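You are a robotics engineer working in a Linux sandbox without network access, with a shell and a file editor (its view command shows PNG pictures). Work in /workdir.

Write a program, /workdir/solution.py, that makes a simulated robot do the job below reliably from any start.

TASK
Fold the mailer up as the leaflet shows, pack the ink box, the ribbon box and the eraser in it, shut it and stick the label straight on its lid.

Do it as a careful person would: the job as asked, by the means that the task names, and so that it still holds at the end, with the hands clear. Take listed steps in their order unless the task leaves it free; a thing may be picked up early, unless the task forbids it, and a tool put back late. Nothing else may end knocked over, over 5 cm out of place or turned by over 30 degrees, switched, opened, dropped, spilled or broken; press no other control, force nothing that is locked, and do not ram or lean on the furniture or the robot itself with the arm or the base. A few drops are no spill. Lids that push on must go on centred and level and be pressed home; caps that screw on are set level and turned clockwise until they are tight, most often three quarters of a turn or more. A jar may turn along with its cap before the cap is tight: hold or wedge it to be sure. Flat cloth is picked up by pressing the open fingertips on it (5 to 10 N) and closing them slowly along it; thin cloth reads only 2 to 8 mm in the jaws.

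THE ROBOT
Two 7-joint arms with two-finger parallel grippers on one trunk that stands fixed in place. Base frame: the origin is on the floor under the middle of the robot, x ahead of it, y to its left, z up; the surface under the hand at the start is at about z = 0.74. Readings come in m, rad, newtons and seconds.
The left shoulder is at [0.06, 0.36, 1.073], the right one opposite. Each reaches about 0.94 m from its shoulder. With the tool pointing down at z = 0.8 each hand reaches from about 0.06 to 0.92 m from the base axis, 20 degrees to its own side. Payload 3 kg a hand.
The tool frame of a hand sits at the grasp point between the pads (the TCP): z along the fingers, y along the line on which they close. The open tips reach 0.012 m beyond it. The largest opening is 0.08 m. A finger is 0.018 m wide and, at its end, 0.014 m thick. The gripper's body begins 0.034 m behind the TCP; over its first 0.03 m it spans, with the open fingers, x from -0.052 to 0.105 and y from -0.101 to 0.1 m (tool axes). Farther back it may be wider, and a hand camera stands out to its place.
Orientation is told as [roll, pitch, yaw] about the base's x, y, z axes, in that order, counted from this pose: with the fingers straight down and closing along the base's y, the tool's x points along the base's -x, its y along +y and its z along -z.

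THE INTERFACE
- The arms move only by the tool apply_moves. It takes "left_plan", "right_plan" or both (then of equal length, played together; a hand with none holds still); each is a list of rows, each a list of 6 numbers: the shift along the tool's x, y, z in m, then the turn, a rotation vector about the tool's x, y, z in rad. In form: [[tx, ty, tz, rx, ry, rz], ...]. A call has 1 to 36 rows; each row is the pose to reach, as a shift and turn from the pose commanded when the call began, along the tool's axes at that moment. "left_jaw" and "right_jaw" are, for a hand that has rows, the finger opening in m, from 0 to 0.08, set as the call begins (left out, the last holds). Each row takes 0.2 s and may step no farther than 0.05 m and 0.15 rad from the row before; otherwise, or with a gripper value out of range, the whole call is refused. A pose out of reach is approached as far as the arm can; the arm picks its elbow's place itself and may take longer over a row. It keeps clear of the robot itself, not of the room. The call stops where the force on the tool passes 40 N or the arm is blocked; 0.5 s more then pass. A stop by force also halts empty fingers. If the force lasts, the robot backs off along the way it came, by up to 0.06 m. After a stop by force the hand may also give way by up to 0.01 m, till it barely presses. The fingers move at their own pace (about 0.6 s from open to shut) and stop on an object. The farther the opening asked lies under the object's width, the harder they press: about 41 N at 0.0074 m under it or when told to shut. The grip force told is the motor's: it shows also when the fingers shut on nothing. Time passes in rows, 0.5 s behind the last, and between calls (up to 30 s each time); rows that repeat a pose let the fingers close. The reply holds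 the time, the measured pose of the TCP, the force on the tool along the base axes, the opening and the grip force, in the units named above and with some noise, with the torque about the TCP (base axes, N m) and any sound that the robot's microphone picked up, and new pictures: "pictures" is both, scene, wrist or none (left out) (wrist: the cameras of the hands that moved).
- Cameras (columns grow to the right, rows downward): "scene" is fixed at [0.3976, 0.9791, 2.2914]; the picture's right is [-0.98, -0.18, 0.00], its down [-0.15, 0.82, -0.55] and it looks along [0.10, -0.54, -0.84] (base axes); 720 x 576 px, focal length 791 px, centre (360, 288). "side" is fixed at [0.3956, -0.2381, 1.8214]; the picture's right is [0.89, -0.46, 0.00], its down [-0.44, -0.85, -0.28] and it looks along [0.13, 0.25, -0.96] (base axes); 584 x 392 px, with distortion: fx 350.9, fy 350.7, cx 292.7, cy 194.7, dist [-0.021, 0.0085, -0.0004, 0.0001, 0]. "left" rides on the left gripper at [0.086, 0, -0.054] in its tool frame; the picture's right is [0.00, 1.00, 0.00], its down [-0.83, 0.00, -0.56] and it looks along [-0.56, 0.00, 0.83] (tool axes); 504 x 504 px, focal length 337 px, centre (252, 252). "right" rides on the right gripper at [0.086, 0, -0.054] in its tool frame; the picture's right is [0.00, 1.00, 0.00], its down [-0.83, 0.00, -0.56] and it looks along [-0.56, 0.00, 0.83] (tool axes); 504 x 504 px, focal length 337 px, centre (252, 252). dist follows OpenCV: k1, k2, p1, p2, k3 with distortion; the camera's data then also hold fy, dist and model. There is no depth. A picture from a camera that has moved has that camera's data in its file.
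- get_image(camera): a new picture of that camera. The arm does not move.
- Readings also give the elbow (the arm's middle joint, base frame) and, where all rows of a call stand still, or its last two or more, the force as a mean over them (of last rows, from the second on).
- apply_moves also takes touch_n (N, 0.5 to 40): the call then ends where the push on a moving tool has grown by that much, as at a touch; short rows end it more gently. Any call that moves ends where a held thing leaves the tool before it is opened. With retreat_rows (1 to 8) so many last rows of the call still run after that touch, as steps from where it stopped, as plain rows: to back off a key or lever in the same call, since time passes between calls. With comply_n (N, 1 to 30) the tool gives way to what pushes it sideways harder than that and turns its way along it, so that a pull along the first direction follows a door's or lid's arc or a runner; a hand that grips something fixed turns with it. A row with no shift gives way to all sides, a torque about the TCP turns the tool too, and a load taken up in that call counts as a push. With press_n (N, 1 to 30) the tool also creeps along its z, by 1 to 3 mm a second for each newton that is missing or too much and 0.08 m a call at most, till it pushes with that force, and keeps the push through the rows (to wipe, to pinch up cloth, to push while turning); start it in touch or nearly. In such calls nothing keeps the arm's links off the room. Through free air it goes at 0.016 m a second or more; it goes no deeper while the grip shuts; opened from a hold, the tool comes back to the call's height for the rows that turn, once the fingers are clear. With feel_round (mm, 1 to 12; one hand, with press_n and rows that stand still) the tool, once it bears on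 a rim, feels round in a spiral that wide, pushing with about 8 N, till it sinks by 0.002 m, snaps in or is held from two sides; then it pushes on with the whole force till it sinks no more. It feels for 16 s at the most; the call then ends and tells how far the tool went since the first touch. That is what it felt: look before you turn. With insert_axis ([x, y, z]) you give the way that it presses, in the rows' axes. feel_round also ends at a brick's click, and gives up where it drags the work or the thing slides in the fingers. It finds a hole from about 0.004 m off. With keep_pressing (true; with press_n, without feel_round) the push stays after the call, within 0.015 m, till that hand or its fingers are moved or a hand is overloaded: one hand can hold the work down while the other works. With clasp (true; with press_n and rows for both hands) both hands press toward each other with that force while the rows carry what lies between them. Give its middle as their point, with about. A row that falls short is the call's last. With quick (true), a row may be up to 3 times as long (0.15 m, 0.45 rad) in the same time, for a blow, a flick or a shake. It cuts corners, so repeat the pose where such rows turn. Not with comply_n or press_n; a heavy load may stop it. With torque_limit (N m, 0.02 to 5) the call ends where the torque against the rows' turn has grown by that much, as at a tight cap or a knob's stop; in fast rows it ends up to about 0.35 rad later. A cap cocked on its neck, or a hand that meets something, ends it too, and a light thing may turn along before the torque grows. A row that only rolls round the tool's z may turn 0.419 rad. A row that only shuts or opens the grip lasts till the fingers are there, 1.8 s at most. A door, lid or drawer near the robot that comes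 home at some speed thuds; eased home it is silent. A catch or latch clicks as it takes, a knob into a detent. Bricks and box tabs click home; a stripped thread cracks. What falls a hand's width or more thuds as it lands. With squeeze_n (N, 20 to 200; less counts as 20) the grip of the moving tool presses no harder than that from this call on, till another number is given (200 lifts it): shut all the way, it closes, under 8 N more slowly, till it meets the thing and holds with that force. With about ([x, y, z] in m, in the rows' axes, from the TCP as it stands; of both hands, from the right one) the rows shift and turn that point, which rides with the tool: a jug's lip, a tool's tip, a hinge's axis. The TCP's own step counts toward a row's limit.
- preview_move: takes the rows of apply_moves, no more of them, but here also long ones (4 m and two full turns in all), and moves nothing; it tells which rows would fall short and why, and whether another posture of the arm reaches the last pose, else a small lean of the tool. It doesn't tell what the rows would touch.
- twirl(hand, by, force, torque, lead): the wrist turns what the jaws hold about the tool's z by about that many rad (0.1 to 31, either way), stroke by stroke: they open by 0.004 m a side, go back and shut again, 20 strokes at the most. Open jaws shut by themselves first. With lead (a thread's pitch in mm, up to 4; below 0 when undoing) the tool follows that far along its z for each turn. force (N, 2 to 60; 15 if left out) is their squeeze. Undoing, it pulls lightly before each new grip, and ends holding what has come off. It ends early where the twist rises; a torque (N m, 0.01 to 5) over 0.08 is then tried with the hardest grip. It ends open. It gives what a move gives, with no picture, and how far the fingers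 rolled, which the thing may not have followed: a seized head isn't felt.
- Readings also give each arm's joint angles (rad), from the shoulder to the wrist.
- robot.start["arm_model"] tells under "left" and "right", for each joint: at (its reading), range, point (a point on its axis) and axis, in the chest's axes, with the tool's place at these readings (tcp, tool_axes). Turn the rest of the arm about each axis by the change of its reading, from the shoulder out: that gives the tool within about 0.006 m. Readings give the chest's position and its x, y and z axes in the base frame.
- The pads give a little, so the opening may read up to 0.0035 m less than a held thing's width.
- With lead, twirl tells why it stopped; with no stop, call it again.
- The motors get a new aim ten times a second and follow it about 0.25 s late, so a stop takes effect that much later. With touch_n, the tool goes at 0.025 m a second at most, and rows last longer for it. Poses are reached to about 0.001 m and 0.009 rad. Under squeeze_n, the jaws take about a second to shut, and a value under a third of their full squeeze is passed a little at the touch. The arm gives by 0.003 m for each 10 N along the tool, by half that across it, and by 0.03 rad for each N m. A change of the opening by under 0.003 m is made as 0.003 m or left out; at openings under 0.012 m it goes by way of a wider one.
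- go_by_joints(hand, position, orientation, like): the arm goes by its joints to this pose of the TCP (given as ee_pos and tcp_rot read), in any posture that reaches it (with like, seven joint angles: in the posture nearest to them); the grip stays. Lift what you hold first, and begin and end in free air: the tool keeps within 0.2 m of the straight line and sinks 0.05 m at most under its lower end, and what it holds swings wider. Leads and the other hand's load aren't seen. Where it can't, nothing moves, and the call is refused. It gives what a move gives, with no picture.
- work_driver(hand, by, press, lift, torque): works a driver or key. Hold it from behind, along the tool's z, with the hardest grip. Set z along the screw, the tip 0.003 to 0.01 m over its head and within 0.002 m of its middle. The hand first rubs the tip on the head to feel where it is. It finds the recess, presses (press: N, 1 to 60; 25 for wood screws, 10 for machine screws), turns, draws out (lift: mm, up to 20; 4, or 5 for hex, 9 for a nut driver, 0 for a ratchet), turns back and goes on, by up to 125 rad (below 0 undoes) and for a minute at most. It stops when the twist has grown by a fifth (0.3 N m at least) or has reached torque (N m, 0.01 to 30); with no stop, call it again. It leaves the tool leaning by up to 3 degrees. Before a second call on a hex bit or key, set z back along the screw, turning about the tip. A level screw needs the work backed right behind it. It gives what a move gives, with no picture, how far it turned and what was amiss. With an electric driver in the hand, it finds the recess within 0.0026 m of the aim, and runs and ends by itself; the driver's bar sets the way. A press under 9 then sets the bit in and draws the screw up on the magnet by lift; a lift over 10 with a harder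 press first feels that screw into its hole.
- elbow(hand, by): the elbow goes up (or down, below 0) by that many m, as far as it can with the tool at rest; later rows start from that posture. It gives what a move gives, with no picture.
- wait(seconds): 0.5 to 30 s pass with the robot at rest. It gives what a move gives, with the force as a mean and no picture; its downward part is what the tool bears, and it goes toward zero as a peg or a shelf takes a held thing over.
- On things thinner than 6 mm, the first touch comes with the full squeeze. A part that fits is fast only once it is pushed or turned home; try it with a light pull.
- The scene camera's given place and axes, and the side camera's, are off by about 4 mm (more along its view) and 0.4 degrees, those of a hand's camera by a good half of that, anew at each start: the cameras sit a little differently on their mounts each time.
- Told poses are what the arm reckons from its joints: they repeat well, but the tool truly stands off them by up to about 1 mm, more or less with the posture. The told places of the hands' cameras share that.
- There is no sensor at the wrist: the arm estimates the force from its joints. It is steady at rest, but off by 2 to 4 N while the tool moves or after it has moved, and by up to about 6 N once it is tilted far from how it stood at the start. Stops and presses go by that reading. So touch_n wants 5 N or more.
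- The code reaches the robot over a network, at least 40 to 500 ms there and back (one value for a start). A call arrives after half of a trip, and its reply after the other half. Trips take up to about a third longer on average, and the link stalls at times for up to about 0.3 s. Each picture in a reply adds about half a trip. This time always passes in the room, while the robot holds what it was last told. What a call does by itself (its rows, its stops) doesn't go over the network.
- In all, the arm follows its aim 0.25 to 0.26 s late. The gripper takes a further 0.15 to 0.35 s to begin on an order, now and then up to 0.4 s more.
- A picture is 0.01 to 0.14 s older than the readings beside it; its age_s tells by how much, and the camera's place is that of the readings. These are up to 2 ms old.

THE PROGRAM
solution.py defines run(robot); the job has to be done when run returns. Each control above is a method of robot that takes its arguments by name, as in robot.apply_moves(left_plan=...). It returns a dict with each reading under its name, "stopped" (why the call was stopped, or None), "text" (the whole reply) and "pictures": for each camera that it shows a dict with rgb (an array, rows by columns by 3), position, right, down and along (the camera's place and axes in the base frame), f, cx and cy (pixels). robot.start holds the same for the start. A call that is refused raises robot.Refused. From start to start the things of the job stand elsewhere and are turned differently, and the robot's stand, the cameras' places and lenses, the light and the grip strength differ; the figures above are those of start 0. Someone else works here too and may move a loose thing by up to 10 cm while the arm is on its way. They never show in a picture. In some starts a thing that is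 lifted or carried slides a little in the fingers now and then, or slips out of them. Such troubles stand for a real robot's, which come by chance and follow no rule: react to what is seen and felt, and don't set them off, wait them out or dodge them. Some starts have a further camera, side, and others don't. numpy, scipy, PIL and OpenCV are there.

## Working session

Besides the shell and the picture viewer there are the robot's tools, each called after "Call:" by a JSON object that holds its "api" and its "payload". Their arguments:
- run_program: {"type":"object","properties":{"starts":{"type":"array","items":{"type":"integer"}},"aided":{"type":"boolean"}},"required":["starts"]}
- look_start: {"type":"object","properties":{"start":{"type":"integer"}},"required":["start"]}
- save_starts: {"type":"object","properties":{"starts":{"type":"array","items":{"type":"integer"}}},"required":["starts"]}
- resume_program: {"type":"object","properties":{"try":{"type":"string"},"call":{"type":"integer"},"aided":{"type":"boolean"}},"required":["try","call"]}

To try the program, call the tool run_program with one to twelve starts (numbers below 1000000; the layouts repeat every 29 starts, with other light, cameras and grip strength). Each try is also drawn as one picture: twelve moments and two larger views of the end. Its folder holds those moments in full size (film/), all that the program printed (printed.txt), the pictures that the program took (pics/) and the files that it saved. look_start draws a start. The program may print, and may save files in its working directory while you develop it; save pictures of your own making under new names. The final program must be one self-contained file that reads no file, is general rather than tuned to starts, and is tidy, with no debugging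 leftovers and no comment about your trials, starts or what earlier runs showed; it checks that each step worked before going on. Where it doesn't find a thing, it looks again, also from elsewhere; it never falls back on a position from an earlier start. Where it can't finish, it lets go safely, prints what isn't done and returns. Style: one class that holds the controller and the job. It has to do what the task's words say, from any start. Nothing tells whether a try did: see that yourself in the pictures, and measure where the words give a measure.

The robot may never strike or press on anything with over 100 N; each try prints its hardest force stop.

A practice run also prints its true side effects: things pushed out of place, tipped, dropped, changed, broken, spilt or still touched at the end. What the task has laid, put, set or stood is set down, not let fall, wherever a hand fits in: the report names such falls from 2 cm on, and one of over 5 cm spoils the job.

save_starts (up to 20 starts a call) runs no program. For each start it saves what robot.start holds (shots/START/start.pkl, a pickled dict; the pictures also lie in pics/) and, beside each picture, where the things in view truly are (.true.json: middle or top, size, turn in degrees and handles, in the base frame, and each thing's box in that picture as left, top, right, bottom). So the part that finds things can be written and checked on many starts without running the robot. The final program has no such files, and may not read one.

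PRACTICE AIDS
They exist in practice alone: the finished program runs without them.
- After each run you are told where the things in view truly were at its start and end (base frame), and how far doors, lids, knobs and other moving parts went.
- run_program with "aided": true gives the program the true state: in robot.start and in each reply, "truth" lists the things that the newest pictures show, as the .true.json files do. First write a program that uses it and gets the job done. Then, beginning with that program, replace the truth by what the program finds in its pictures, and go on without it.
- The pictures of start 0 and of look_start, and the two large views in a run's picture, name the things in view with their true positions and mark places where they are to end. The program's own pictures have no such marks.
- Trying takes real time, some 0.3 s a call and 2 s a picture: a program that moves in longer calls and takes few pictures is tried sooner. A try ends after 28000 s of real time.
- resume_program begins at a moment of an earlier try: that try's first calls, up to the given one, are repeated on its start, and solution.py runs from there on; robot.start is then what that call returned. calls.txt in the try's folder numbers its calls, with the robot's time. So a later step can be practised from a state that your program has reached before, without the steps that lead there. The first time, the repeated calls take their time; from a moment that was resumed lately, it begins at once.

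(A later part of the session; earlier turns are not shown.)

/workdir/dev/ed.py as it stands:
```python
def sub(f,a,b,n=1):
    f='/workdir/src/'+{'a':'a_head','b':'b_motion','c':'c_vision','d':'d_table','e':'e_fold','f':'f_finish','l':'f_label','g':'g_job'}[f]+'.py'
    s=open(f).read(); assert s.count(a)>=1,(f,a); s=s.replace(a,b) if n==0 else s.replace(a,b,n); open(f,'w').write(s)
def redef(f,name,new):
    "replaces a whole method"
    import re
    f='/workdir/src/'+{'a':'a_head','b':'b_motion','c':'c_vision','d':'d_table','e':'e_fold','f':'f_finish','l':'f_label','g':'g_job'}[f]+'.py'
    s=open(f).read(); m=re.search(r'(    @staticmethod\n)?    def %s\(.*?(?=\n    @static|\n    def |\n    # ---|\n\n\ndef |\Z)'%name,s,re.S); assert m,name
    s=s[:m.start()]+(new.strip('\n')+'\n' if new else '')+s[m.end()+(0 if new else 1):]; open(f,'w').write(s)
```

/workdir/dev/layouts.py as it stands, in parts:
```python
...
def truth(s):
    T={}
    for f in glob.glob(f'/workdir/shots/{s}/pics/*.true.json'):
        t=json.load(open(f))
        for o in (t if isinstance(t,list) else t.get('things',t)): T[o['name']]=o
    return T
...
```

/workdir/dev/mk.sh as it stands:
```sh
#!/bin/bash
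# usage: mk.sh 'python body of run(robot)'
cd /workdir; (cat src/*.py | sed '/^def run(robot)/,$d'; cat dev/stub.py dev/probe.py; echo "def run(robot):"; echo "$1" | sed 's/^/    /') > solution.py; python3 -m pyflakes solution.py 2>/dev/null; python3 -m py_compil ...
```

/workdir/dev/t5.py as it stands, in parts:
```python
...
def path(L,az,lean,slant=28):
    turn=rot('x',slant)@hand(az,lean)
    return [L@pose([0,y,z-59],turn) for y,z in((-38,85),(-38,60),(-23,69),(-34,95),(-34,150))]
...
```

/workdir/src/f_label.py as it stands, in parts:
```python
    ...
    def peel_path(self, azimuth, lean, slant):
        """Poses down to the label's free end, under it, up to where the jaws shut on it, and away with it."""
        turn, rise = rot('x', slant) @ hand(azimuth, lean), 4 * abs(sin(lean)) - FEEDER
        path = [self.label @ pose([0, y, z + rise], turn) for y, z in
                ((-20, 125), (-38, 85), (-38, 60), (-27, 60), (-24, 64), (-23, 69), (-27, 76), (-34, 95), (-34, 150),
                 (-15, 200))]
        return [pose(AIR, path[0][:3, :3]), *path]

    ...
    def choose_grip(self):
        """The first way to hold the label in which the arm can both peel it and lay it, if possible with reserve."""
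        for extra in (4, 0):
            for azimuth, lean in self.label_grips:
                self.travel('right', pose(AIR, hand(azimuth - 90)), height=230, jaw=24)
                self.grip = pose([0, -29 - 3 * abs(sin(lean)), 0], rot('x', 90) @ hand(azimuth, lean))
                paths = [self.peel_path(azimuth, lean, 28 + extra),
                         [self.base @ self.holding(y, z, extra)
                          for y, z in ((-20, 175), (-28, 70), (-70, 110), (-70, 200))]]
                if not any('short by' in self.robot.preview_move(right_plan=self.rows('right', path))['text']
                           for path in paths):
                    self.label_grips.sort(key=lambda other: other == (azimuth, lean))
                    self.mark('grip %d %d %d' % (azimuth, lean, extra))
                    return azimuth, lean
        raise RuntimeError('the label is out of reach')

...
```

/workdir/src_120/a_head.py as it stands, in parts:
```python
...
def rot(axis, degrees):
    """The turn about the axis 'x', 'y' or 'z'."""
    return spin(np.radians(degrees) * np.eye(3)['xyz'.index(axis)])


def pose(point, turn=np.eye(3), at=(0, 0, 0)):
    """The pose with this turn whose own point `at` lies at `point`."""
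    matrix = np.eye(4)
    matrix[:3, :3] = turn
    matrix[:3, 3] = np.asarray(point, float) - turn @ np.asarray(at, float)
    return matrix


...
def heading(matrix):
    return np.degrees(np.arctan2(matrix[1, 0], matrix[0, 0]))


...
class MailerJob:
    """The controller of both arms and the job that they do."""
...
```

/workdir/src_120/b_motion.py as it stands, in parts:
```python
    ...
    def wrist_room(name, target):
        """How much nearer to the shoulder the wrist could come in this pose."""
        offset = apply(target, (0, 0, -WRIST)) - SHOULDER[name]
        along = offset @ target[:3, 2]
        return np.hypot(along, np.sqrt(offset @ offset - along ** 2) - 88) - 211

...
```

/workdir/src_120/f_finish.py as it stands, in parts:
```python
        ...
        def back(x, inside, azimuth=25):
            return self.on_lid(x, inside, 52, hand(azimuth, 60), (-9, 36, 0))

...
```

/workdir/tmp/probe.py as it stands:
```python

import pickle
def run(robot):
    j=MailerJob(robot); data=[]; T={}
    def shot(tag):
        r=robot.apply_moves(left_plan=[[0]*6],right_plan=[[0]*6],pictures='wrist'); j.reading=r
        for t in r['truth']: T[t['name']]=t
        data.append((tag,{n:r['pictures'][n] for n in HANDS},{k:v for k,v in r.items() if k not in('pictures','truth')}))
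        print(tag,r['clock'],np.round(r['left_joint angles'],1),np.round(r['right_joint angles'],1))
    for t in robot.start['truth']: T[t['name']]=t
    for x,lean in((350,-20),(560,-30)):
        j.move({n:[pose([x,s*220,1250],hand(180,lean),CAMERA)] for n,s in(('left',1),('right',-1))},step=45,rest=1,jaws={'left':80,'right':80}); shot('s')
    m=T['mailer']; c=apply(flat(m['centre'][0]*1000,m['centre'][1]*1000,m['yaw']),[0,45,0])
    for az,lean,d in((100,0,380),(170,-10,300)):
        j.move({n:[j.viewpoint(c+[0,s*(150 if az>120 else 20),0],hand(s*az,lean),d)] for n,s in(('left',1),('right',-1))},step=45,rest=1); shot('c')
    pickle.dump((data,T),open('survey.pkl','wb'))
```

```bash
cd /workdir; sed -n 555,582p runs/120_start120/calls.txt; ls runs/120_start120/pics | tail -14; grep -n "find_label\|peel\|choose_grip\|label_held" runs/121_start120/log.txt | cut -c1-200 | head -30; tail -12 runs/121_start120/marks.txt | cut -c1-120
```

```text
555 1316.4 s go_by_joints
556 1317.9 s apply_moves
557 1319.0 s apply_moves
558 1322.7 s apply_moves
559 1324.2 s go_by_joints
560 1325.6 s apply_moves
561 1328.9 s apply_moves
562 1330.4 s apply_moves
563 1331.4 s apply_moves
564 1335.3 s apply_moves
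565 1336.8 s apply_moves
566 1337.2 s preview_move
567 1338.6 s apply_moves
568 1339.0 s preview_move
569 1344.3 s apply_moves
570 1345.8 s apply_moves
571 1347.2 s apply_moves
572 1347.6 s preview_move
573 1349.0 s apply_moves
574 1349.4 s preview_move
575 1349.8 s preview_move
576 1354.2 s apply_moves
577 1356.1 s apply_moves
578 1359.6 s apply_moves
579 1362.1 s apply_moves
580 1365.3 s apply_moves
581 1367.4 s apply_moves
582 1369.9 s apply_moves
775_right.json
775_right.png
781_right.json
781_right.png
786_left.json
786_left.png
786_right.json
786_right.png
791_left.json
791_left.png
791_right.json
791_right.png
796_right.json
796_right.png
553:[552] 1300s find_label.look R(385.0,-42.2,211.8) F(-2,1,1) o79.8 q0.1,0.0,1.1 M(-0,0,1 y-0 t0) LAB(4,-0,0 y1 t0) Lbe=89 Lo=90 Lr=88 Rbe=89 Rfe=89 Ri=92 Ro=90 Rr=88 Rw=92
556:[555] 0s choose_grip.<genexpr>
558:[557] 0s choose_grip.<genexpr>
562:[561] 0s choose_grip.<genexpr>
563:[562] 0s choose_grip.<genexpr>
564:[563] 1321s attempt.peel_label R(390.3,-59.8,124.5) F(0,-2,2) o23.7 q0.4,2.4,0.1 M(-0,0,1 y-0 t0) LAB(1,0,0 y0 t0) front=89 Lr=88 lid=92 Rbe=89 Rfe=89 Ri=92 Ro=90 Rr=88 Rw=92
565:[564] 1322s peel_label.settle R(390.6,-76.6,84.3) F(-0,-1,2) o23.7 q0.6,2.7,0.2 M(-0,0,1 y-0 t0) LAB(1,0,0 y0 t0) front=89 Lr=88 Rbe=89 Rfe=89 Ri=92 Ro=90 Rr=88 Rw=92 tuck=88
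566:[565] 1326s attempt.peel_label R(389.9,-63.3,68.7) F(0,-1,-1) o23.7 q0.0,2.8,0.2 M(-0,0,1 y-0 t0) LAB(-0,1,6 y0 t0) front=89 Lr=88 Rbe=89 Rfe=89 Ri=92 Ro=90 Rr=88 Rw=92 tuck=88
567:[566] 1328s attempt.peel_label R(389.9,-63.4,68.8) F(1,-1,2) o0.2 q0.0,2.8,0.2 M(-0,0,1 y-0 t0) LAB(1,0,13 y0 t2) front=89 Lr=88 Rbe=89 Rfe=89 Ri=92 Ro=90 Rr=88 Rw=92 tuck=88
568:[567] 1332s attempt.peel_label R(389.9,-74.4,149.5) F(-1,0,-0) o0.2 q-0.2,2.6,-0.1 M(-0,0,1 y-0 t0) LAB(0,-26,70 y0 t64) Lbe=89 Lr=88 lid=92 Rbe=89 Rfe=89 Ri=92 Ro=90 Rr=88 Rw=92
569:[568] 1334s attempt.peel_label R(389.4,-55.4,199.7) F(0,-1,-1) o0.2 q-0.4,2.6,-0.3 M(-0,0,1 y-0 t0) LAB(388,-46,179 y4 t64) Lbe=89 Lo=90 Lr=88 Rbe=89 Rfe=89 Ri=92 Ro=90 Rr=88 Rw=92
570:[569] 1338s persist.label_held R(20.5,-20.7,174.2) F(0,-1,1) o0.5 q2.2,2.5,-0.4 M(-0,0,1 y-0 t0) LAB(21,-7,156 y1 t54) back=91 front=89 Lr=88 lid=92 Rfe=89 Ri=92 Ro=90 Rr=88 Rw=92 tuck=88
571:[570] 1340s label_held.settle R(20.4,-11.1,139.2) F(-2,-1,2) o0.2 q2.2,2.6,-0.3 M(-0,0,1 y-0 t0) LAB(21,2,121 y1 t54) back=91 front=89 Lr=88 lid=92 Rfe=89 Ri=92 Ro=90 Rr=88 Rw=92 tuck=88
576:[575] 1352s label_held.look L(19.7,89.2,245.7) F(-1,1,1) o80.0 q0.3,0.1,1.1 M(-0,0,1 y-0 t0) LAB(21,3,121 y1 t54) back=91 front=89 Lr=88 lid=92 Rfe=89 Ri=92 Ro=90 Rr=88 Rw=92 tuck=88
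[566] 1328s pinched  M(-0,0,1 y-0 t0) LAB(1,0,13 y0 t2) front=89 Lr=88 Rbe=89 Rfe=89 Ri=92 Ro=90 Rr=88 Rw=92 tuck=88
[568] 1334s peeled  M(-0,0,1 y-0 t0) LAB(388,-46,179 y4 t64) Lbe=89 Lo=90 Lr=88 Rbe=89 Rfe=89 Ri=92 Ro=90 Rr=88 Rw=92
[575] 1352s label contrast 0.58  M(-0,0,1 y-0 t0) LAB(21,3,121 y1 t54) back=91 front=89 Lr=88 lid=92 Rfe=89 Ri=92 Ro=90 
[575] 1352s held [ -1.4 -22.4] -180.0  M(-0,0,1 y-0 t0) LAB(21,3,121 y1 t54) back=91 front=89 Lr=88 lid=92 Rfe=89 Ri=92 
[575] 1352s ok  M(-0,0,1 y-0 t0) LAB(21,3,121 y1 t54) back=91 front=89 Lr=88 lid=92 Rfe=89 Ri=92 Ro=90 Rr=88 Rw=92 tuck=
[578] 1361s laid  M(-0,0,1 y-0 t0) LAB(19,6,72 y-0 t13) back=91 front=89 lid=92 Rbe=89 Rfe=89 Ri=92 Ro=90 Rr=88 Rw=92 tu
[583] 1373s released  M(-0,0,1 y-0 t0) LAB(19,1,59 y-0 t2) back=91 front=89 lid=92 Rbe=89 Rfe=89 Ri=92 Ro=90 Rr=88 Rw=92
[615] 1447s inspect 0.90 lid=85 |  M(0,-1,1 y1 t0) LAB(19,1,58 y-0 t3) Lbe=89 Li=92 Lo=90 Lr=88 Lw=103 Rbe=89 Ri=92 Ro=9
[621] 1458s label contrast 0.87  M(0,-1,1 y1 t0) LAB(19,1,58 y-0 t3) back=91 front=89 Lr=88 lid=92 Rfe=89 Ri=92 Ro=90 Rr
[621] 1458s label at [19.5  1.9] -0.8  M(0,-1,1 y1 t0) LAB(19,1,58 y-0 t3) back=91 front=89 Lr=88 lid=92 Rfe=89 Ri=92 Ro
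[621] 1458s ok  M(0,-1,1 y1 t0) LAB(19,1,58 y-0 t3) back=91 front=89 Lr=88 lid=92 Rfe=89 Ri=92 Ro=90 Rr=88 Rw=92 tuck=88
[625] 1467s work()  M(0,-1,1 y1 t0) LAB(19,1,58 y-0 t3) Lbe=89 Lfe=89 Li=92 Lo=90 Lr=88 Lw=103 Rbe=89 Ro=90 Rr=88
```

```bash
cd /workdir; cat runs/123_start120/log.txt | head -12 | cut -c1-260; sed -n 1,60p src/c_vision.py
```

```text
[580] 0s dev.setup
[581] 0s dev.setup
[582] 1367s dev.setup R(423.3,-64.2,139.7) F(-0,-0,0) o0.5 q-0.4,1.2,0.7 M(-0,-0,1 y0 t0) LAB(23,-24,58 y-16 t64) Lbe=89 Lo=90 Lr=88 Rbe=89 Rfe=89 Ri=92 Ro=90 Rr=87 Rw=92
[583] 1369s dev.setup R(446.8,-44.7,184.4) F(-0,-0,1) o0.5 q-0.3,1.0,0.8 M(-0,-0,1 y0 t0) LAB(447,-29,151 y-7 t64) Lbe=89 Lo=90 Lr=88 Rbe=89 Rfe=89 Ri=92 Ro=90 Rr=87 Rw=92
clock: 1371.9 / left_ee_pos: [0.4798, 0.4045, 1.0522] / left_tcp_rot: [0.005, 0.002, 0.007] / left_wrist_force: [2.8, 0.0, -0.7] / left_moment: [0.01, 0.29, 0.09] / left_opening: 0.0798 / left_grasp_force: 0.1 / left_joint angles: [-0.26, -0.361, 0.148, 2.499,
[584] 1372s label_held.straighten R(340.3,137.2,230.0) F(-1,-2,1) o0.5 q0.2,-0.0,0.8 M(-0,-0,1 y0 t0) LAB(361,135,199 y-6 t90) back=91 Lr=88 Rbe=89 Rfe=89 Ri=92 Ro=90 Rr=87 Rw=92
[585] 1376s persist.label_held R(20.2,-21.1,176.0) F(2,-0,1) o0.2 q1.8,0.8,0.1 M(-0,-0,1 y0 t0) LAB(41,-3,151 y-23 t53) back=91 front=89 Lr=88 lid=92 Rfe=89 Ri=92 Ro=90 Rr=87 Rw=92 tuck=88
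[586] 1377s label_held.settle R(20.1,-11.1,156.9) F(-0,-1,2) o0.2 q1.9,0.9,-0.0 M(-0,-0,1 y0 t0) LAB(41,7,132 y-23 t53) back=91 front=89 Lr=88 lid=92 Rfe=89 Ri=92 Ro=90 Rr=87 Rw=92 tuck=88
[587] 1383s travel.glide L(-247.8,114.9,260.5) F(-2,1,2) o79.8 q-0.1,0.0,1.1 M(-0,-0,1 y0 t0) LAB(41,7,132 y-23 t53) back=91 front=89 Lr=88 lid=92 Rfe=89 Ri=92 Ro=90 Rr=87 Rw=92 tuck=88
[588] 1384s travel.straighten L(-248.2,114.3,260.6) F(-1,1,1) o79.8 q0.1,0.1,1.1 M(-0,-0,1 y0 t0) LAB(41,7,132 y-23 t53) back=91 front=89 Lr=88 lid=92 Rfe=89 Ri=92 Ro=90 Rr=87 Rw=92 tuck=88
[589] 1387s travel.glide L(19.7,89.1,257.9) F(-2,1,-0) o79.8 q0.4,0.1,1.1 M(-0,-0,1 y0 t0) LAB(41,7,132 y-23 t53) back=91 front=89 Lr=88 lid=92 Rfe=89 Ri=92 Ro=90 Rr=87 Rw=92 tuck=88
[590] 1388s label_held.look L(19.5,89.1,257.9) F(-3,1,-0) o79.8 q0.4,0.1,1.1 M(-0,-0,1 y0 t0) LAB(41,7,132 y-23 t53) back=91 front=89 Lr=88 lid=92 Rfe=89 Ri=92 Ro=90 Rr=87 Rw=92 tuck=88
    # ---------------------------------------------------------------- seeing

    def camera(self, view):
        """The calibrated pose of the camera that took the picture."""
        return view['told'] @ self.mount[view['hand']]

    def project(self, view, points):
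        local = apply(np.linalg.inv(self.camera(view)), points)
        return view['f'] * local[..., :2] / np.maximum(local[..., 2:], 1) + (view['cx'], view['cy']) - PIXEL

    @staticmethod
    def sample(image, pixels, outside=0):
        pixels = pixels.astype(np.float32)
        return cv2.remap(image, pixels[..., 0], pixels[..., 1], cv2.INTER_LINEAR, borderValue=outside)

    @staticmethod
    def paint(image, pixels, value=1):
        """Fills the convex hull of the pixels."""
        cv2.fillConvexPoly(image, cv2.convexHull(np.round(16 * pixels.clip(-4000, 4000)).astype(np.int32)),
                           value, shift=4)

    def hand_parts(self, name):
        """The corners of boxes that enclose the hand."""
        half = 500 * self.reading[name + '_opening']
        boxes = [[(-12, 12), (sign * (half - 2), sign * (half + depth)), span]
                 for sign in (-1, 1) for depth, span in ((18, (-20, 2)), (30, (-50, -18)))]
        boxes += [[(-30, 30), (-105, 105), (-115, -44)], [(-55, 108), (-22, 22), (-105, -50)],
                  [(-55, 55), (-55, 55), (-280, -115)]]
        return [apply(self.measured(name), corners(*box)) for box in boxes]

    def develop(self, name, picture):
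        """A picture with its camera, its colours relative to the table's, and where no hand hides the view."""
        axes = np.array([picture['right'], picture['down'], picture['along']]).T
        told = pose(1000 * np.array(picture['position']), Rotation.from_matrix(axes).as_matrix())
        view = {'hand': name, 'told': told, 'f': picture['f'], 'cx': picture['cx'], 'cy': picture['cy']}
        hidden = np.zeros(picture['rgb'].shape[:2], np.uint8)
        ahead = np.linalg.inv(view['told'])
        for owner in HANDS:
            for part in self.hand_parts(owner)[:4 if owner == name else None]:
                if apply(ahead, part)[:, 2].min() > 5:
                    self.paint(hidden, self.project(view, part))
        view['clear'] = 1 - cv2.dilate(hidden, np.ones((9, 9), np.uint8))
        rgb = cv2.GaussianBlur(picture['rgb'].astype(np.float32), (0, 0), 0.7) + 2
        if name not in self.grey:
            pixels = self.project(view, GRID[(abs(GRID[..., 0] - 550) < 150) & (abs(GRID[..., 1]) < 500)][None])
            colours = self.sample(rgb, pixels)[self.sample(view['clear'], pixels) > 0]
            shares = colours / colours.sum(1, keepdims=True)
            grey = np.full(3, 1 / 3)
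            for width in (0.07, 0.04, 0.02, 0.02):
                grey = np.median(shares[np.linalg.norm(shares - grey, axis=1) < width], axis=0)
            self.grey[name] = 3 * grey
        rgb /= self.grey[name].astype(np.float32)
        view['light'] = rgb.mean(2)
        view['level'] = np.median(view['light'])
        red, green, blue = np.moveaxis(rgb / view['light'][..., None], 2, 0)
        view['tint'] = np.dstack([(red - blue) / 2, (red + blue) / 2 - green])
        view['card'] = self.cardness(view)
        return view

    def look(self, names=HANDS):
```

```bash
cd /workdir; ls runs/120_start120/pics | grep png | awk -F_ '$1>530 && $1<610' | tr '\n' ' '; sed -n 545,556p runs/120_start120/calls.txt; grep -n "def let_go" -A14 src/*.py | cut -d- -f3- | cut -c1-140; grep -n "def lead" -A8 src/*.py | cut -d- -f3-| cut -c1-140; grep -n "def go(" -A6 src/*.py | cut -d- -f3-| cut -c1-140;  grep -n "def fly" -A6 src/*.py | cut -d- -f3-| cut -c1-140; sed -n 60,70p src/c_vision.py
cat > dev/n5.py <<'E'
import numpy as np,sys
sys.path.insert(0,'/workdir/dev')
src=''.join(open('/workdir/src/'+f).read() for f in 'a_head.py b_motion.py c_vision.py d_table.py e_fold.py f_finish.py f_label.py g_job.py'.split())
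exec(src)
from layouts import truth
def lab(s):
    T=truth(s); t=T.get('label feeder'); l=T.get('label')
    if t is None: return None
    R=rot('z',t['yaw']); return pose(np.array(l['centre'])*1e3 if l else [*(np.array(t['centre'])*1e3+R@[0,-30,0])[:2],799],R)
j=MailerJob.__new__(MailerJob)
for s in range(29):
    L=lab(s)
    if L is None: continue
    j.label=L; o='%2d (%d,%d) %4d '%(s,L[0,3],L[1,3],heading(L))
    for g in [(0,0),(0,-25),(180,0),(180,-35),(180,-50),(0,-45),(0,25),(180,25)]:
        P=j.peel_path(*g,28); o+=' %s:%d/%d/%d'%(g,j.wrist_room('right',P[3]),j.wrist_room('right',P[9]),j.wrist_room('right',P[10]))
    if L[0,3]<470: print(o)
E
python3 dev/n5.py
```

```text
537_right.png 546_left.png 546_right.png 589_left.png 589_right.png 606_left.png 606_right.png 545 1292.5 s apply_moves
546 1298.3 s apply_moves
547 1301.2 s apply_moves
548 1302.5 s apply_moves
549 1304.4 s apply_moves
550 1305.6 s apply_moves
551 1307.5 s apply_moves
552 1310.3 s apply_moves
553 1312.0 s apply_moves
554 1314.7 s apply_moves
555 1316.4 s go_by_joints
556 1317.9 s apply_moves
src/d_table.py:290:    def let_go(self, name, play=12):
        """Opens the jaws a little, draws the fingers out along their length and lifts the hand."""
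        self.move({name: [self.aim[name]]}, rest=4, jaw=min(round(1000 * self.reading[name + '_opening']) + play, 80))
        clear = self.aim[name] @ pose([0, 0, -50])
        self.glide(name, [clear, at_least(clear, self.aim[name][2, 3] - TABLE + 70)], step=20)

    def park(self, item, swept):
        """Sets an item down where nothing will pass."""
        name = self.packer(item)
        self.withdraw(PARTNER[name])
        grip = self.pick(name, item, lengthwise=True)
        if grip is not None:
            here = self.aim[name]
            spots = GRID[::2, ::2].reshape(-1, 3)
            radius = np.linalg.norm(spots[:, :2] - SHOULDER[name][:2], axis=1)
src/e_fold.py:4:    def lead(self, name):
        self.main, self.other = name, PARTNER[name]

    def placed(self, local):
        """The world pose for one given in the mailer's frame."""
        sign = SIGN[self.main]
        return self.base @ np.diag([sign, 1, 1, 1]) @ local @ np.diag([1, sign, 1, 1])

    def local(self, target):
src/e_fold.py:23:    def go(self, name, *path, **options):
        """Moves one hand through poses in the mailer's frame."""
        return self.move({name: [self.placed(target) for target in path]}, **options)

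    def fly(self, name, *path, **options):
        """The same through free air, where the hand may swerve."""
        self.glide(name, [self.placed(target) for target in path], step=30, **options)
src/e_fold.py:27:    def fly(self, name, *path, **options):
        """The same through free air, where the hand may swerve."""
        self.glide(name, [self.placed(target) for target in path], step=30, **options)

    def approach(self, name, target, height=110, jaw=None):
        self.travel(name, self.placed(target), height, jaw)

    def look(self, names=HANDS):
        """Fresh views from these hands."""
        self.reading = self.robot.apply_moves(**{name + '_plan': [[0.0] * 6] for name in names}, pictures='wrist')
        return [self.develop(name, self.reading['pictures'][name]) for name in names]

    def cardness(self, view):
        """From 0 to 1: how much each pixel has the card's colour."""
        brown = self.brown[view['hand']]
        share = view['tint'] @ brown / (brown @ brown)
        aside = np.linalg.norm(view['tint'] - share[..., None] * brown, axis=2)
        return (np.clip((share - 0.3) / 0.4, 0, 1) * (aside < 0.1) * (share < 1.9)).astype(np.float32)
 2 (375,-295)  -88  (0, 0):-52/-97/-81 (0, -25):-34/-58/-40 (180, 0):-52/-97/-81 (180, -35):-46/-82/-67 (180, -50):-14/-47/-36 (0, -45):23/2/14 (0, 25):-53/-94/-79 (180, 25):-34/-58/-40
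 4 (380,-369)  -82  (0, 0):-53/-99/-82 (0, -25):-54/-96/-81 (180, 0):-53/-99/-82 (180, -35):-10/-31/-15 (180, -50):40/18/28 (0, -45):-28/-61/-49 (0, 25):-35/-59/-41 (180, 25):-54/-96/-81
22 (377,-411)  -88  (0, 0):-52/-97/-81 (0, -25):-54/-97/-82 (180, 0):-52/-97/-81 (180, -35):-5/-25/-10 (180, -50):45/24/34 (0, -45):-30/-65/-53 (0, 25):-32/-55/-36 (180, 25):-54/-97/-82
```

```bash
cd /workdir; ls runs/121_start120/state_* | sed 's/.*state_//' | sort -n | tail -12 | tr '\n' ' '; dev/mk.sh 'def setup(j):
    j.base=flat(390,25,-84.3); j.aim={n:j.measured(n) for n in HANDS}; j.jaw={}
dev(robot,[setup,"stick_label()"],resume=("121_start120",546))' ; grep -n "^\[54[0-9]\]" runs/121_start120/marks.txt | cut -c1-80
```

```text
534.pkl 546.pkl 552.pkl 562.pkl 566.pkl 568.pkl 575.pkl 578.pkl 583.pkl 615.pkl 621.pkl 625.pkl 29:[546] 1287s inspect 0.89 lid=85 |  M(-0,0,1 y-0 t0) Lbe=89 Li=92 Lo=90 Lr=88 
30:[546] 1287s ok  M(-0,0,1 y-0 t0) Lbe=89 Li=92 Lo=90 Lr=88 Lw=103 Rbe=89 Ri=92
```

Call:
{"api": "resume_program", "payload": {"try": "120_start120", "call": 546, "aided": true}}

```text
start 120: the program ran to its end; ended at 1476 s after 77 calls; force stops 0; side effects: none; picture: runs/124_start120/film.png
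truly, at the start (base frame, m): mailer middle [0.413, -0.049, 0.741], turned 19.0 degrees; ink box middle [0.361, 0.313, 0.749], turned -81.0 degrees; mailer inside top [0.412, -0.045, 0.743], turned 19.0 degrees; ribbon box middle [0.539, 0.192, 0.748], turned 159.0 degrees; eraser middle [0.341, -0.247, 0.748], turned -28.0 degrees; label middle [0.38, -0.369, 0.799], turned -82.0 degrees; mailer right lid wing middle [0.458, 0.135, 0.741], turned to 0.0 degrees (shut 90.0, open 0.0); mailer right back ear middle [0.494, 0.062, 0.741], turned to 0.0 degrees (shut 90.0, open 0.0); mailer right inner wall middle [0.588, 0.012, 0.741], turned to -0.0 degrees (shut 90.0, open 0.0); mailer tuck flap middle [0.337, 0.171, 0.741], turned to -0.0 degrees (shut 90.0, open 0.0); label feeder middle [0.417, -0.364, 0.775], turned -82.0 degrees; mailer right wall top middle [0.559, 0.002, 0.741], turned to -0.0 degrees (shut 90.0, open 0.0); mailer lid middle [0.361, 0.101, 0.741], turned to -0.0 degrees (shut 90.0, open 0.0); mailer right outer wall middle [0.529, -0.009, 0.741], turned to -0.0 degrees (shut 90.0, open 0.0); mailer back wall middle [0.387, 0.027, 0.741], turned to -0.0 degrees (shut 90.0, open 0.0); mailer right front ear middle [0.545, -0.086, 0.741], turned to -0.0 degrees (shut 90.0, open 0.0)
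truly, at the end (base frame, m): mailer middle [0.386, 0.024, 0.741], turned -85.0 degrees; ink box middle [0.385, 0.069, 0.752], turned 5.0 degrees; mailer inside top [0.39, 0.024, 0.743], turned -85.0 degrees; ribbon box middle [0.392, -0.018, 0.751], turned -175.0 degrees; eraser middle [0.396, 0.02, 0.751], turned 5.0 degrees; label middle [0.389, 0.003, 0.798], turned -84.0 degrees; mailer lid middle [0.387, 0.024, 0.796], turned to 91.5 degrees (shut 90.0, open 0.0); mailer right wall top middle [0.394, -0.066, 0.799], turned to 87.3 degrees (shut 90.0, open 0.0); mailer right lid wing middle [0.394, -0.057, 0.775], turned to 91.5 degrees (shut 90.0, open 0.0); mailer left wall top middle [0.379, 0.114, 0.799], turned to 87.3 degrees (shut 90.0, open 0.0); mailer back wall middle [0.437, 0.028, 0.77], turned to 91.2 degrees (shut 90.0, open 0.0); mailer front wall middle [0.335, 0.019, 0.77], turned to 89.3 degrees (shut 90.0, open 0.0); mailer tuck flap middle [0.338, 0.02, 0.769], turned to 88.0 degrees (shut 90.0, open 0.0); mailer right inner wall middle [0.394, -0.062, 0.771], turned to 92.0 degrees (shut 90.0, open 0.0); mailer right outer wall middle [0.394, -0.069, 0.77], turned to 89.5 degrees (shut 90.0, open 0.0); mailer right front ear middle [0.365, -0.069, 0.769], turned to 89.4 degrees (shut 90.0, open 0.0)
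truly, parts that move: mailer right lid wing turns from 90 (shut) to 0 (open) degrees: 0 at the start, -0.3 to 172 on the way, 91.5 at the end; mailer right back ear turns from 90 (shut) to 0 (open) degrees: 0 at the start, -1.4 to 147.6 on the way, 89.4 at the end; mailer right inner wall turns from 90 (shut) to 0 (open) degrees: -0 at the start, -0.1 to 154.5 on the way, 92 at the end; mailer tuck flap turns from 90 (shut) to 0 (open) degrees: -0 at the start, -2.5 to 111.9 on the way, 88 at the end; mailer right wall top turns from 90 (shut) to 0 (open) degrees: -0 at the start, -0.5 to 90.3 on the way, 87.3 at the end; mailer lid turns from 90 (shut) to 0 (open) degrees: -0 at the start, -58.2 to 91.5 on the way, 91.5 at the end; mailer right outer wall turns from 90 (shut) to 0 (open) degrees: -0 at the start, -0.1 to 90.5 on the way, 89.5 at the end; mailer back wall turns from 90 (shut) to 0 (open) degrees: -0 at the start, -0 to 91.3 on the way, 91.2 at the end
```

```bash
cd /workdir; cat runs/124_start120/printed.txt; cut -c1-90 runs/124_start120/marks.txt; sed 's/ M(.*LAB/ LAB/; s/ [A-Za-z]*=[-0-9]*//g' runs/124_start120/log.txt | cut -c1-200 | head -50
```

```text
[546] 1298s setup  M(-0,-0,1 y0 t0) front=90 Lw=103 lid=80 Rbe=90 Rfe=90 Ri=92 Ro=90 Rr=88
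[552] 1314s label contrast 1.10  M(-1,-1,1 y-1 t0) LAB(-3,17,0 y-9 t1) Lbe=89 Lo=90 Lr=88 
[566] 1333s grip 180 -50 4  M(-1,-1,1 y-1 t0) LAB(0,0,0 y-0 t1) Lr=88 lid=80 Rbe=89 Rfe=89
[570] 1346s pinched  M(-1,-1,1 y-1 t0) LAB(0,7,12 y-0 t0) front=90 lid=80 Rbe=89 Rfe=89 Ri
[572] 1352s peeled  M(-1,-1,1 y-1 t0) LAB(385,-33,175 y-8 t65) Lbe=89 Lo=90 Lr=88 Rbe=89 R
[579] 1372s label contrast 0.44  M(-1,-1,1 y-1 t0) LAB(21,5,130 y0 t61) back=91 front=90 l
[579] 1372s held [ -1.  -29.6] -130.2  M(-1,-1,1 y-1 t0) LAB(21,5,130 y0 t61) back=91 fron
[579] 1372s ok  M(-1,-1,1 y-1 t0) LAB(21,5,130 y0 t61) back=91 front=90 lid=80 Rbe=89 Rfe=
[582] 1382s laid  M(-0,-4,1 y-1 t0) LAB(20,2,72 y0 t1) back=91 front=89 lid=88 Rbe=89 Rfe=
[587] 1393s released  M(-0,-5,1 y-1 t0) LAB(21,-5,59 y0 t1) back=91 front=89 lid=90 Rbe=89
[617] 1464s inspect 0.90 lid=85 |  M(-0,-0,1 y0 t0) LAB(21,1,58 y1 t3) Lbe=89 Li=92 Lo=90 
[623] 1476s label contrast 0.77  M(-0,-0,1 y0 t0) LAB(21,1,58 y1 t3) back=91 front=89 Lr=8
[623] 1476s label at [21.   1.4] 0.6  M(-0,-0,1 y0 t0) LAB(21,1,58 y1 t3) back=91 front=89
[623] 1476s ok  M(-0,-0,1 y0 t0) LAB(21,1,58 y1 t3) back=91 front=89 Lr=87 lid=92 Rfe=89 R
[623] 1476s stick_label()  M(-0,-0,1 y0 t0) LAB(21,1,58 y1 t3) back=91 front=89 Lr=87 lid=
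[547] 1303s travel.glide L(-369.5,128.3,297.8) F(-1,1,0) o69.7 q-0.0,-0.0,1.0 LAB(-3,17,0 y-9 t1)
[548] 1305s travel.glide L(-369.4,128.1,297.7) F(-1,1,0) o69.7 q-0.0,-0.0,1.0 LAB(-3,17,0 y-9 t1)
[549] 1309s travel.glide R(385.3,-54.0,207.6) F(-2,1,0) o80.0 q0.5,0.2,1.1 LAB(-3,17,0 y-9 t1)
clock: 1310.9 / left_ee_pos: [0.481, 0.4053, 1.0496] / left_tcp_rot: [-0.002, 0.007, -0.005] / left_wrist_force: [1.0, 1.0, -0.4] / left_moment: [-0.07, 0.12, -0.05] / left_opening: 0.0697 / left_gras
[550] 1311s travel.straighten R(386.8,-50.7,210.6) F(-1,0,-0) o80.0 q0.2,0.1,1.1 LAB(-3,17,0 y-9 t1)
[551] 1312s travel.glide R(386.8,-51.9,210.9) F(-0,0,-0) o80.0 q0.2,0.1,1.1 LAB(-3,17,0 y-9 t1)
[552] 1314s find_label.look R(386.8,-51.9,210.8) F(-0,0,-0) o80.0 q0.2,0.1,1.1 LAB(-3,17,0 y-9 t1)
[553] 1317s travel.glide R(339.7,137.0,228.4) F(0,-2,0) o24.2 q0.1,0.0,0.8 LAB(0,0,0 y-0 t1)
[554] 1319s travel.glide R(339.9,136.8,228.4) F(0,-2,0) o24.2 q0.1,0.0,0.8 LAB(0,0,0 y-0 t1)
[555] 0s choose_grip.<genexpr>
[556] 1321s travel.glide R(340.2,137.9,229.8) F(0,-2,0) o24.2 q0.1,0.0,0.8 LAB(0,0,0 y-0 t1)
[557] 0s choose_grip.<genexpr>
[558] 1326s travel.glide R(340.3,136.1,230.4) F(-3,-3,1) o24.2 q0.2,-0.0,0.8 LAB(0,0,0 y-0 t1)
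[559] 1328s travel.glide R(340.2,136.1,230.3) F(0,1,-1) o24.2 q0.2,-0.0,0.8 LAB(0,0,0 y-0 t1)
[560] 1329s travel.glide R(340.2,136.1,230.3) F(0,1,-1) o24.2 q0.2,-0.0,0.8 LAB(0,0,0 y-0 t1)
[561] 0s choose_grip.<genexpr>
[562] 1331s travel.glide R(340.5,137.1,230.0) F(-0,0,-0) o24.2 q0.2,-0.0,0.8 LAB(0,0,0 y-0 t1)
[563] 0s choose_grip.<genexpr>
[564] 1333s travel.glide R(340.5,137.1,230.2) F(-0,0,1) o24.2 q0.2,0.0,0.8 LAB(0,0,0 y-0 t1)
[565] 0s choose_grip.<genexpr>
[566] 0s choose_grip.<genexpr>
[567] 1338s attempt.peel_label R(379.9,-51.5,128.2) F(-1,1,3) o24.2 q-0.2,1.3,1.0 LAB(0,0,0 y-0 t1)
[568] 1340s peel_label.settle R(377.6,-69.6,88.3) F(-1,1,4) o24.2 q-0.2,1.4,1.0 LAB(0,0,0 y-0 t1)
[569] 1344s attempt.peel_label R(380.2,-54.1,71.9) F(-1,0,-0) o24.2 q-0.2,1.4,1.0 LAB(0,1,7 y-0 t11)
[570] 1346s attempt.peel_label R(380.1,-52.8,74.5) F(-2,2,7) o0.5 q-0.2,1.4,1.0 LAB(0,7,12 y-0 t0)
[571] 1350s attempt.peel_label R(379.5,-65.4,152.7) F(0,1,-0) o0.5 q-0.2,1.2,1.0 LAB(1,-22,66 y-0 t65)
[572] 1352s attempt.peel_label R(381.9,-46.3,203.1) F(-1,1,2) o0.5 q-0.2,1.1,1.0 LAB(385,-33,175 y-8 t65)
[573] 1356s label_held.straighten R(340.3,136.8,229.9) F(2,-2,0) o0.5 q0.2,0.0,0.8 LAB(364,134,210 y-6 t90)
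[574] 1359s persist.label_held R(19.6,-19.9,176.8) F(0,0,1) o0.5 q0.3,2.4,0.6 LAB(21,-5,150 y0 t60)
[575] 1361s label_held.settle R(19.8,-9.9,156.8) F(1,-1,2) o0.5 q0.3,2.4,0.6 LAB(21,5,130 y0 t61)
[576] 1366s travel.glide L(-249.1,115.6,260.8) F(-1,1,0) o79.8 q-0.3,-0.0,1.1 LAB(21,5,130 y0 t61)
[577] 1368s travel.straighten L(-249.1,114.7,260.6) F(-0,1,0) o79.8 q0.1,0.1,1.1 LAB(21,5,130 y0 t61)
[578] 1371s travel.glide L(19.6,86.6,259.8) F(0,2,-0) o79.8 q0.4,0.1,1.1 LAB(21,5,130 y0 t61)
[579] 1372s label_held.look L(19.5,86.5,259.8) F(-0,2,-0) o79.8 q0.4,0.1,1.1 LAB(21,5,130 y0 t61)
[580] 1375s attempt.lay_label L(20.1,74.9,130.7) F(-1,1,-1) o19.6 q0.4,0.2,1.3 LAB(21,5,130 y0 t61)
[581] 1380s attempt.lay_label R(18.6,-23.3,83.0) F(-0,2,6) o0.5 q0.3,2.5,0.7 LAB(21,5,76 y0 t9)
[582] 1382s attempt.lay_label R(18.8,-25.8,75.1) F(1,1,6) o0.5 q0.3,2.6,0.7 LAB(20,2,72 y0 t1)
[583] 1384s attempt.lay_label L(19.5,27.0,70.3) F(-0,1,0) o19.6 q0.4,0.2,1.1 LAB(20,3,72 y0 t1)
[584] 1387s feel.nudge L(19.8,27.4,66.0) F(-4,-3,12) o19.8 q0.4,0.2,1.1 LAB(20,3,72 y0 t0)
[585] 1388s hold_down.nudge L(19.8,27.4,66.0) F(-3,-1,12) o19.8 q0.4,0.2,1.1 LAB(20,3,72 y0 t0)
[586] 1390s lay_label.nudge R(19.1,-25.4,76.9) F(-0,1,4) o6.9 q0.3,2.6,0.7 LAB(21,1,70 y0 t1)
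[587] 1393s attempt.lay_label R(18.8,-67.5,112.0) F(1,1,2) o6.9 q0.3,2.6,0.7 LAB(21,-5,59 y0 t1)
[588] 1395s lay_label.lift L(19.7,27.0,68.6) F(-1,1,0) o19.6 q0.4,0.2,1.1 LAB(21,-5,59 y0 t1)
[589] 1396s lift.settle L(19.8,26.8,125.5) F(-1,1,-0) o19.6 q0.4,0.2,1.2 LAB(21,-5,59 y0 t1)
[590] 1402s travel.glide R(411.3,51.3,301.2) F(0,-1,0) o6.9 q0.0,0.0,1.0 LAB(21,-5,59 y0 t1)
[591] 1403s travel.glide R(411.2,50.9,301.3) F(1,-0,1) o6.9 q0.0,0.0,1.0 LAB(21,-5,59 y0 t1)
[592] 1408s travel.glide L(19.7,13.4,111.4) F(-2,2,-0) o0.0 q0.0,0.0,0.5 LAB(21,-5,59 y0 t1)
[593] 1410s travel.glide L(19.7,12.7,110.3) F(-0,2,-1) o0.0 q-0.0,0.0,0.5 LAB(21,-5,59 y0 t1)
[594] 1411s travel.glide L(19.7,12.1,68.2) F(-2,3,1) o0.0 q-0.0,0.0,0.4 LAB(21,-5,59 y0 t1)
[595] 1414s feel.nudge L(19.6,12.1,60.4) F(-2,1,0) o0.0 q-0.0,0.0,0.4 LAB(21,-5,59 y0 t1)
```

```bash
cd /workdir; python3 - <<'E'
s=open('dev/n5.py').read()
s=s.replace("for g in [(0,0),(0,-25),(180,0),(180,-35),(180,-50),(0,-45),(0,25),(180,25)]","for g in [(0,0),(0,-25),(180,0),(180,-35),(180,-50),(0,-45)]")
s=s.replace("o+=' %s:%d/%d/%d'%(g,j.wrist_room('right',P[3]),j.wrist_room('right',P[9]),j.wrist_room('right',P[10]))","o+=' %4d'%min(j.wrist_room('right',p) for p in P)")
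s=s.replace("if L[0,3]<470: print(o)","print(o)")
open('dev/n5.py','w').write(s)
E
python3 dev/n5.py; grep -h "grip " runs/11[3-8]_*/marks.txt runs/111_*/marks.txt | awk '{print $4,$5,$6}' | sort | uniq -c; grep -H "grip " runs/11[1-8]_*/marks.txt | grep -v "grip 0 0 4" | cut -c1-70
```

```text
 0 (637,-274) -115   131  197  131   88   88  259
 1 (531,-258) -121    97  180   97   46   45  255
 2 (375,-295)  -88   -97  -58  -97  -82  -47    2
 4 (380,-369)  -82   -99  -96  -99  -31   18  -61
 5 (559,-169)  -73   110  114  110  130  157  132
 6 (484,-345) -122    26  100   26   -9   -7  172
 8 (631,-239)  -61   123  101  123  200  243  104
 9 (545,-303)  -92    66   96   66   76  100  143
10 (693,-199) -119   137  209  137   84   81  275
11 (698,-284) -116   133  199  133   87   87  262
12 (500,-293)  -63    28   16   28  105  153   29
13 (553,-317) -121    98  172   98   57   58  243
14 (549,-191) -124   142  219  142   81   76  287
15 (681,-296) -111   128  187  128   92   96  246
16 (652,-262)  -79   116  122  116  152  183  148
17 (530,-310)  -90    49   75   49   66   94  120
18 (535,-394)  -76    59   47   59  133  180   59
19 (645,-428)  -75   116  116  116  163  196  137
20 (510,-316)  -57    44   20   44  140  192   22
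21 (481,-416)  -74    13   -5   13  103  154    1
22 (377,-411)  -88   -97  -97  -97  -25   24  -65
23 (545,-194) -108   117  180  117   75   74  237
24 (518,-308)  -70    41   35   41  105  149   54
25 (593,-371)  -55   128   96  128  217  263   93
26 (522,-169)  -93    89  147   89   66   73  189
27 (487,-239) -107    43  115   43    9   11  186
28 (573,-256) -122   138  214  138   83   78  281
      1 0 -25 4
     44 0 0 4
      1 180 -35 4
      1 180 0 4
runs/113_start51/marks.txt:[572] 1145s grip 180 0 4  M(-1,-0,1 y0 t0) 
runs/115_start33/marks.txt:[600] 1242s grip 180 -35 4  M(1,1,1 y0 t0) 
runs/117_start52/marks.txt:[532] 1122s grip 0 -25 4  M(-1,-0,1 y-0 t0)
```

```bash
cd /workdir/dev; cat > /tmp/e.py <<'E'
from ed import *
sub('l','''        """The first way to hold the label in which the arm can both peel it and lay it, if possible with reserve."""
''','''        """The first way to hold the label in which the arm can both peel it and lay it, if possible with reserve.
        Ways that keep the wrist off the shoulder come first; one that has been tried goes to the back."""
        if self.grip is None:
            self.label_grips.sort(key=lambda way: any(self.wrist_room('right', step) < 0
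                                                      for step in self.peel_path(*way, 28)))
''')
E
PYTHONPATH=. python3 /tmp/e.py; cd ..; for r in 120_start118 119_start109; do echo $r; grep -n preview runs/$r/calls.txt | head -40 | tr '\n' ' ' | sed 's/[0-9]*://g; s/ preview_move//g'; echo; ls runs/$r/pics | grep png | tail -12 | tr '\n' ' '; tail -1 runs/$r/calls.txt; done; ls runs | grep -E "start(2|31|60|89|118|22|51|80|109)$"; ls runs/113_start31/state_* runs/113_start51/state_* | sed 's/runs.//' | sort -t_ -k1,2 -k3n | awk -F_ '{a[$2]=a[$2]" "$3} END{for(k in a) print k, a[k]}' | sed 's/.pkl//g'; grep "ok\|contrast" runs/113_start31/marks.txt | tail -7 | cut -c1-60;  grep "ok\|contrast" runs/113_start51/marks.txt | tail -7 | cut -c1-60
```

```text
120_start118
535 1152.1 s 536 1152.2 s 
514_right.png 558_left.png 558_right.png 574_left.png 574_right.png 586_left.png 586_right.png 591_right.png 607_left.png 649_left.png 649_right.png 655_left.png 596 1284.0 s apply_moves
119_start109
523 1194.2 s 525 1196.0 s 529 1204.3 s 530 1204.6 s 
499_right.png 544_left.png 544_right.png 562_left.png 562_right.png 573_left.png 573_right.png 579_right.png 603_left.png 648_left.png 648_right.png 653_left.png 594 1354.5 s apply_moves
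079_start2
095_start2
099_start2
102_start2
103_start2
104_start22
108_start2
108_start22
111_start2
113_start31
113_start51
119_start109
120_start118
start51/state  10 54 74 131 174 195 217 241 288 302 344 356 375 391 416 439 444 486 527 544 556 562 572 576 578 583 586 591 623 628 632
start31/state  10 67 90 115 170 211 235 259 281 330 344 385 397 423 442 460 477 483 525 541 553 558 563 567 569 574 577 582 614 620 624
[525] 1146s ok  M(2,-2,1 y0 t0) Lbe=89 Lr=89 Lw=104 lid=-11 
[553] 1206s ok  M(1,-1,1 y0 t0) Lbe=89 Li=91 Lo=90 Lr=88 Lw=
[558] 1216s label contrast 1.13  M(1,-1,1 y0 t0) LAB(5,-5,0 
[574] 1254s label contrast 0.45  M(1,-1,1 y0 t0) LAB(22,12,1
[574] 1254s ok  M(1,-1,1 y0 t0) LAB(22,12,114 y0 t54) back=9
[620] 1351s label contrast 0.84  M(0,-1,1 y-0 t0) LAB(18,-1,
[620] 1351s ok  M(0,-1,1 y-0 t0) LAB(18,-1,58 y-0 t3) back=9
[527] 1062s ok  M(-1,-2,1 y1 t0) Lbe=89 Li=92 Lo=90 Lr=87 Lw
[556] 1122s ok  M(-1,-0,1 y0 t0) Lbe=89 Li=92 Lo=90 Lr=87 Lw
[562] 1132s label contrast 1.09  M(-1,-0,1 y0 t0) LAB(1,-3,0
[583] 1176s label contrast 0.41  M(-1,-0,1 y0 t0) LAB(22,6,1
[583] 1176s ok  M(-1,-0,1 y0 t0) LAB(22,6,116 y0 t54) back=9
[628] 1267s label contrast 0.86  M(-1,-2,1 y1 t0) LAB(18,-1,
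[628] 1267s ok  M(-1,-2,1 y1 t0) LAB(18,-1,58 y0 t3) back=91
```

```bash
cd /workdir; dev/mk.sh 'def setup(j):
    j.aim={n:j.measured(n) for n in HANDS}; j.jaw={}; j.label_grips=MailerJob(robot).label_grips; j.grip=None
dev(robot,[setup,"stick_label()"],resume=("113_start31",553) if robot.start["clock"]>1180 else ("113_start51",556))'
```

```text
(no output)
```

Call:
{"api": "resume_program", "payload": {"try": "113_start31", "call": 553, "aided": true}}

```text
start 31: the program ran to its end; ended at 1353 s after 71 calls; force stops 2, the hardest at 40 N; side effects: none; picture: runs/125_start31/film.png
truly, at the start (base frame, m): mailer middle [0.476, 0.051, 0.741], turned 28.0 degrees; ink box middle [0.423, 0.411, 0.749], turned -11.0 degrees; mailer inside top [0.474, 0.054, 0.743], turned 28.0 degrees; ribbon box middle [0.545, 0.335, 0.748], turned 27.0 degrees; eraser middle [0.308, -0.219, 0.748], turned -180.0 degrees; label middle [0.375, -0.295, 0.799], turned -88.0 degrees; mailer right lid wing middle [0.491, 0.239, 0.741], turned to 0.0 degrees (shut 90.0, open 0.0); mailer right back ear middle [0.537, 0.173, 0.741], turned to 0.0 degrees (shut 90.0, open 0.0); leaflet middle [0.792, 0.067, 0.873], turned -80.0 degrees; mailer right inner wall middle [0.638, 0.139, 0.741], turned to -0.0 degrees (shut 90.0, open 0.0); mailer right wall top middle [0.611, 0.124, 0.741], turned to -0.0 degrees (shut 90.0, open 0.0); mailer right outer wall middle [0.583, 0.109, 0.741], turned to -0.0 degrees (shut 90.0, open 0.0); mailer right front ear middle [0.612, 0.035, 0.741], turned to -0.0 degrees (shut 90.0, open 0.0); mailer lid middle [0.4, 0.19, 0.741], turned to -0.0 degrees (shut 90.0, open 0.0); mailer front wall middle [0.514,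 -0.019, 0.741], turned to 0.0 degrees (shut 90.0, open 0.0); mailer tuck flap middle [0.365, 0.256, 0.741], turned to -0.0 degrees (shut 90.0, open 0.0)
truly, at the end (base frame, m): mailer middle [0.373, 0.093, 0.741], turned -85.0 degrees; ink box middle [0.372, 0.133, 0.752], turned 5.0 degrees; mailer inside top [0.377, 0.094, 0.743], turned -85.0 degrees; ribbon box middle [0.379, 0.05, 0.751], turned 5.0 degrees; eraser middle [0.375, 0.09, 0.751], turned -175.0 degrees; label middle [0.375, 0.075, 0.798], turned -85.0 degrees; mailer lid middle [0.374, 0.093, 0.796], turned to 91.5 degrees (shut 90.0, open 0.0); mailer right wall top middle [0.381, 0.003, 0.799], turned to 87.8 degrees (shut 90.0, open 0.0); mailer right lid wing middle [0.381, 0.013, 0.776], turned to 92.6 degrees (shut 90.0, open 0.0); mailer left wall top middle [0.366, 0.183, 0.799], turned to 88.3 degrees (shut 90.0, open 0.0); mailer back wall middle [0.424, 0.098, 0.77], turned to 91.2 degrees (shut 90.0, open 0.0); mailer front wall middle [0.322, 0.089, 0.77], turned to 89.3 degrees (shut 90.0, open 0.0); mailer tuck flap middle [0.325, 0.089, 0.769], turned to 88.0 degrees (shut 90.0, open 0.0); mailer right inner wall middle [0.381, 0.007, 0.771], turned to 91.5 degrees (shut 90.0, open 0.0); mailer right outer wall middle [0.382, 0.0, 0.77], turned to 89.5 degrees (shut 90.0, open 0.0); mailer right front ear middle [0.352, 0.001, 0.769], turned to 89.4 degrees (shut 90.0, open 0.0)
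truly, parts that move: mailer right lid wing turns from 90 (shut) to 0 (open) degrees: 0 at the start, -1.4 to 172 on the way, 92.6 at the end; mailer right back ear turns from 90 (shut) to 0 (open) degrees: 0 at the start, 0 to 145.6 on the way, 89.4 at the end; mailer right inner wall turns from 90 (shut) to 0 (open) degrees: -0 at the start, -0.1 to 154.5 on the way, 91.5 at the end; mailer right wall top turns from 90 (shut) to 0 (open) degrees: -0 at the start, -0.6 to 90.3 on the way, 87.8 at the end; mailer right outer wall turns from 90 (shut) to 0 (open) degrees: -0 at the start, -0 to 90.5 on the way, 89.5 at the end; mailer right front ear turns from 90 (shut) to 0 (open) degrees: -0 at the start, -38.1 to 148.1 on the way, 89.4 at the end; mailer lid turns from 90 (shut) to 0 (open) degrees: -0 at the start, -58.7 to 91.5 on the way, 91.5 at the end; mailer front wall turns from 90 (shut) to 0 (open) degrees: 0 at the start, 0 to 152 on the way, 89.3 at the end
```

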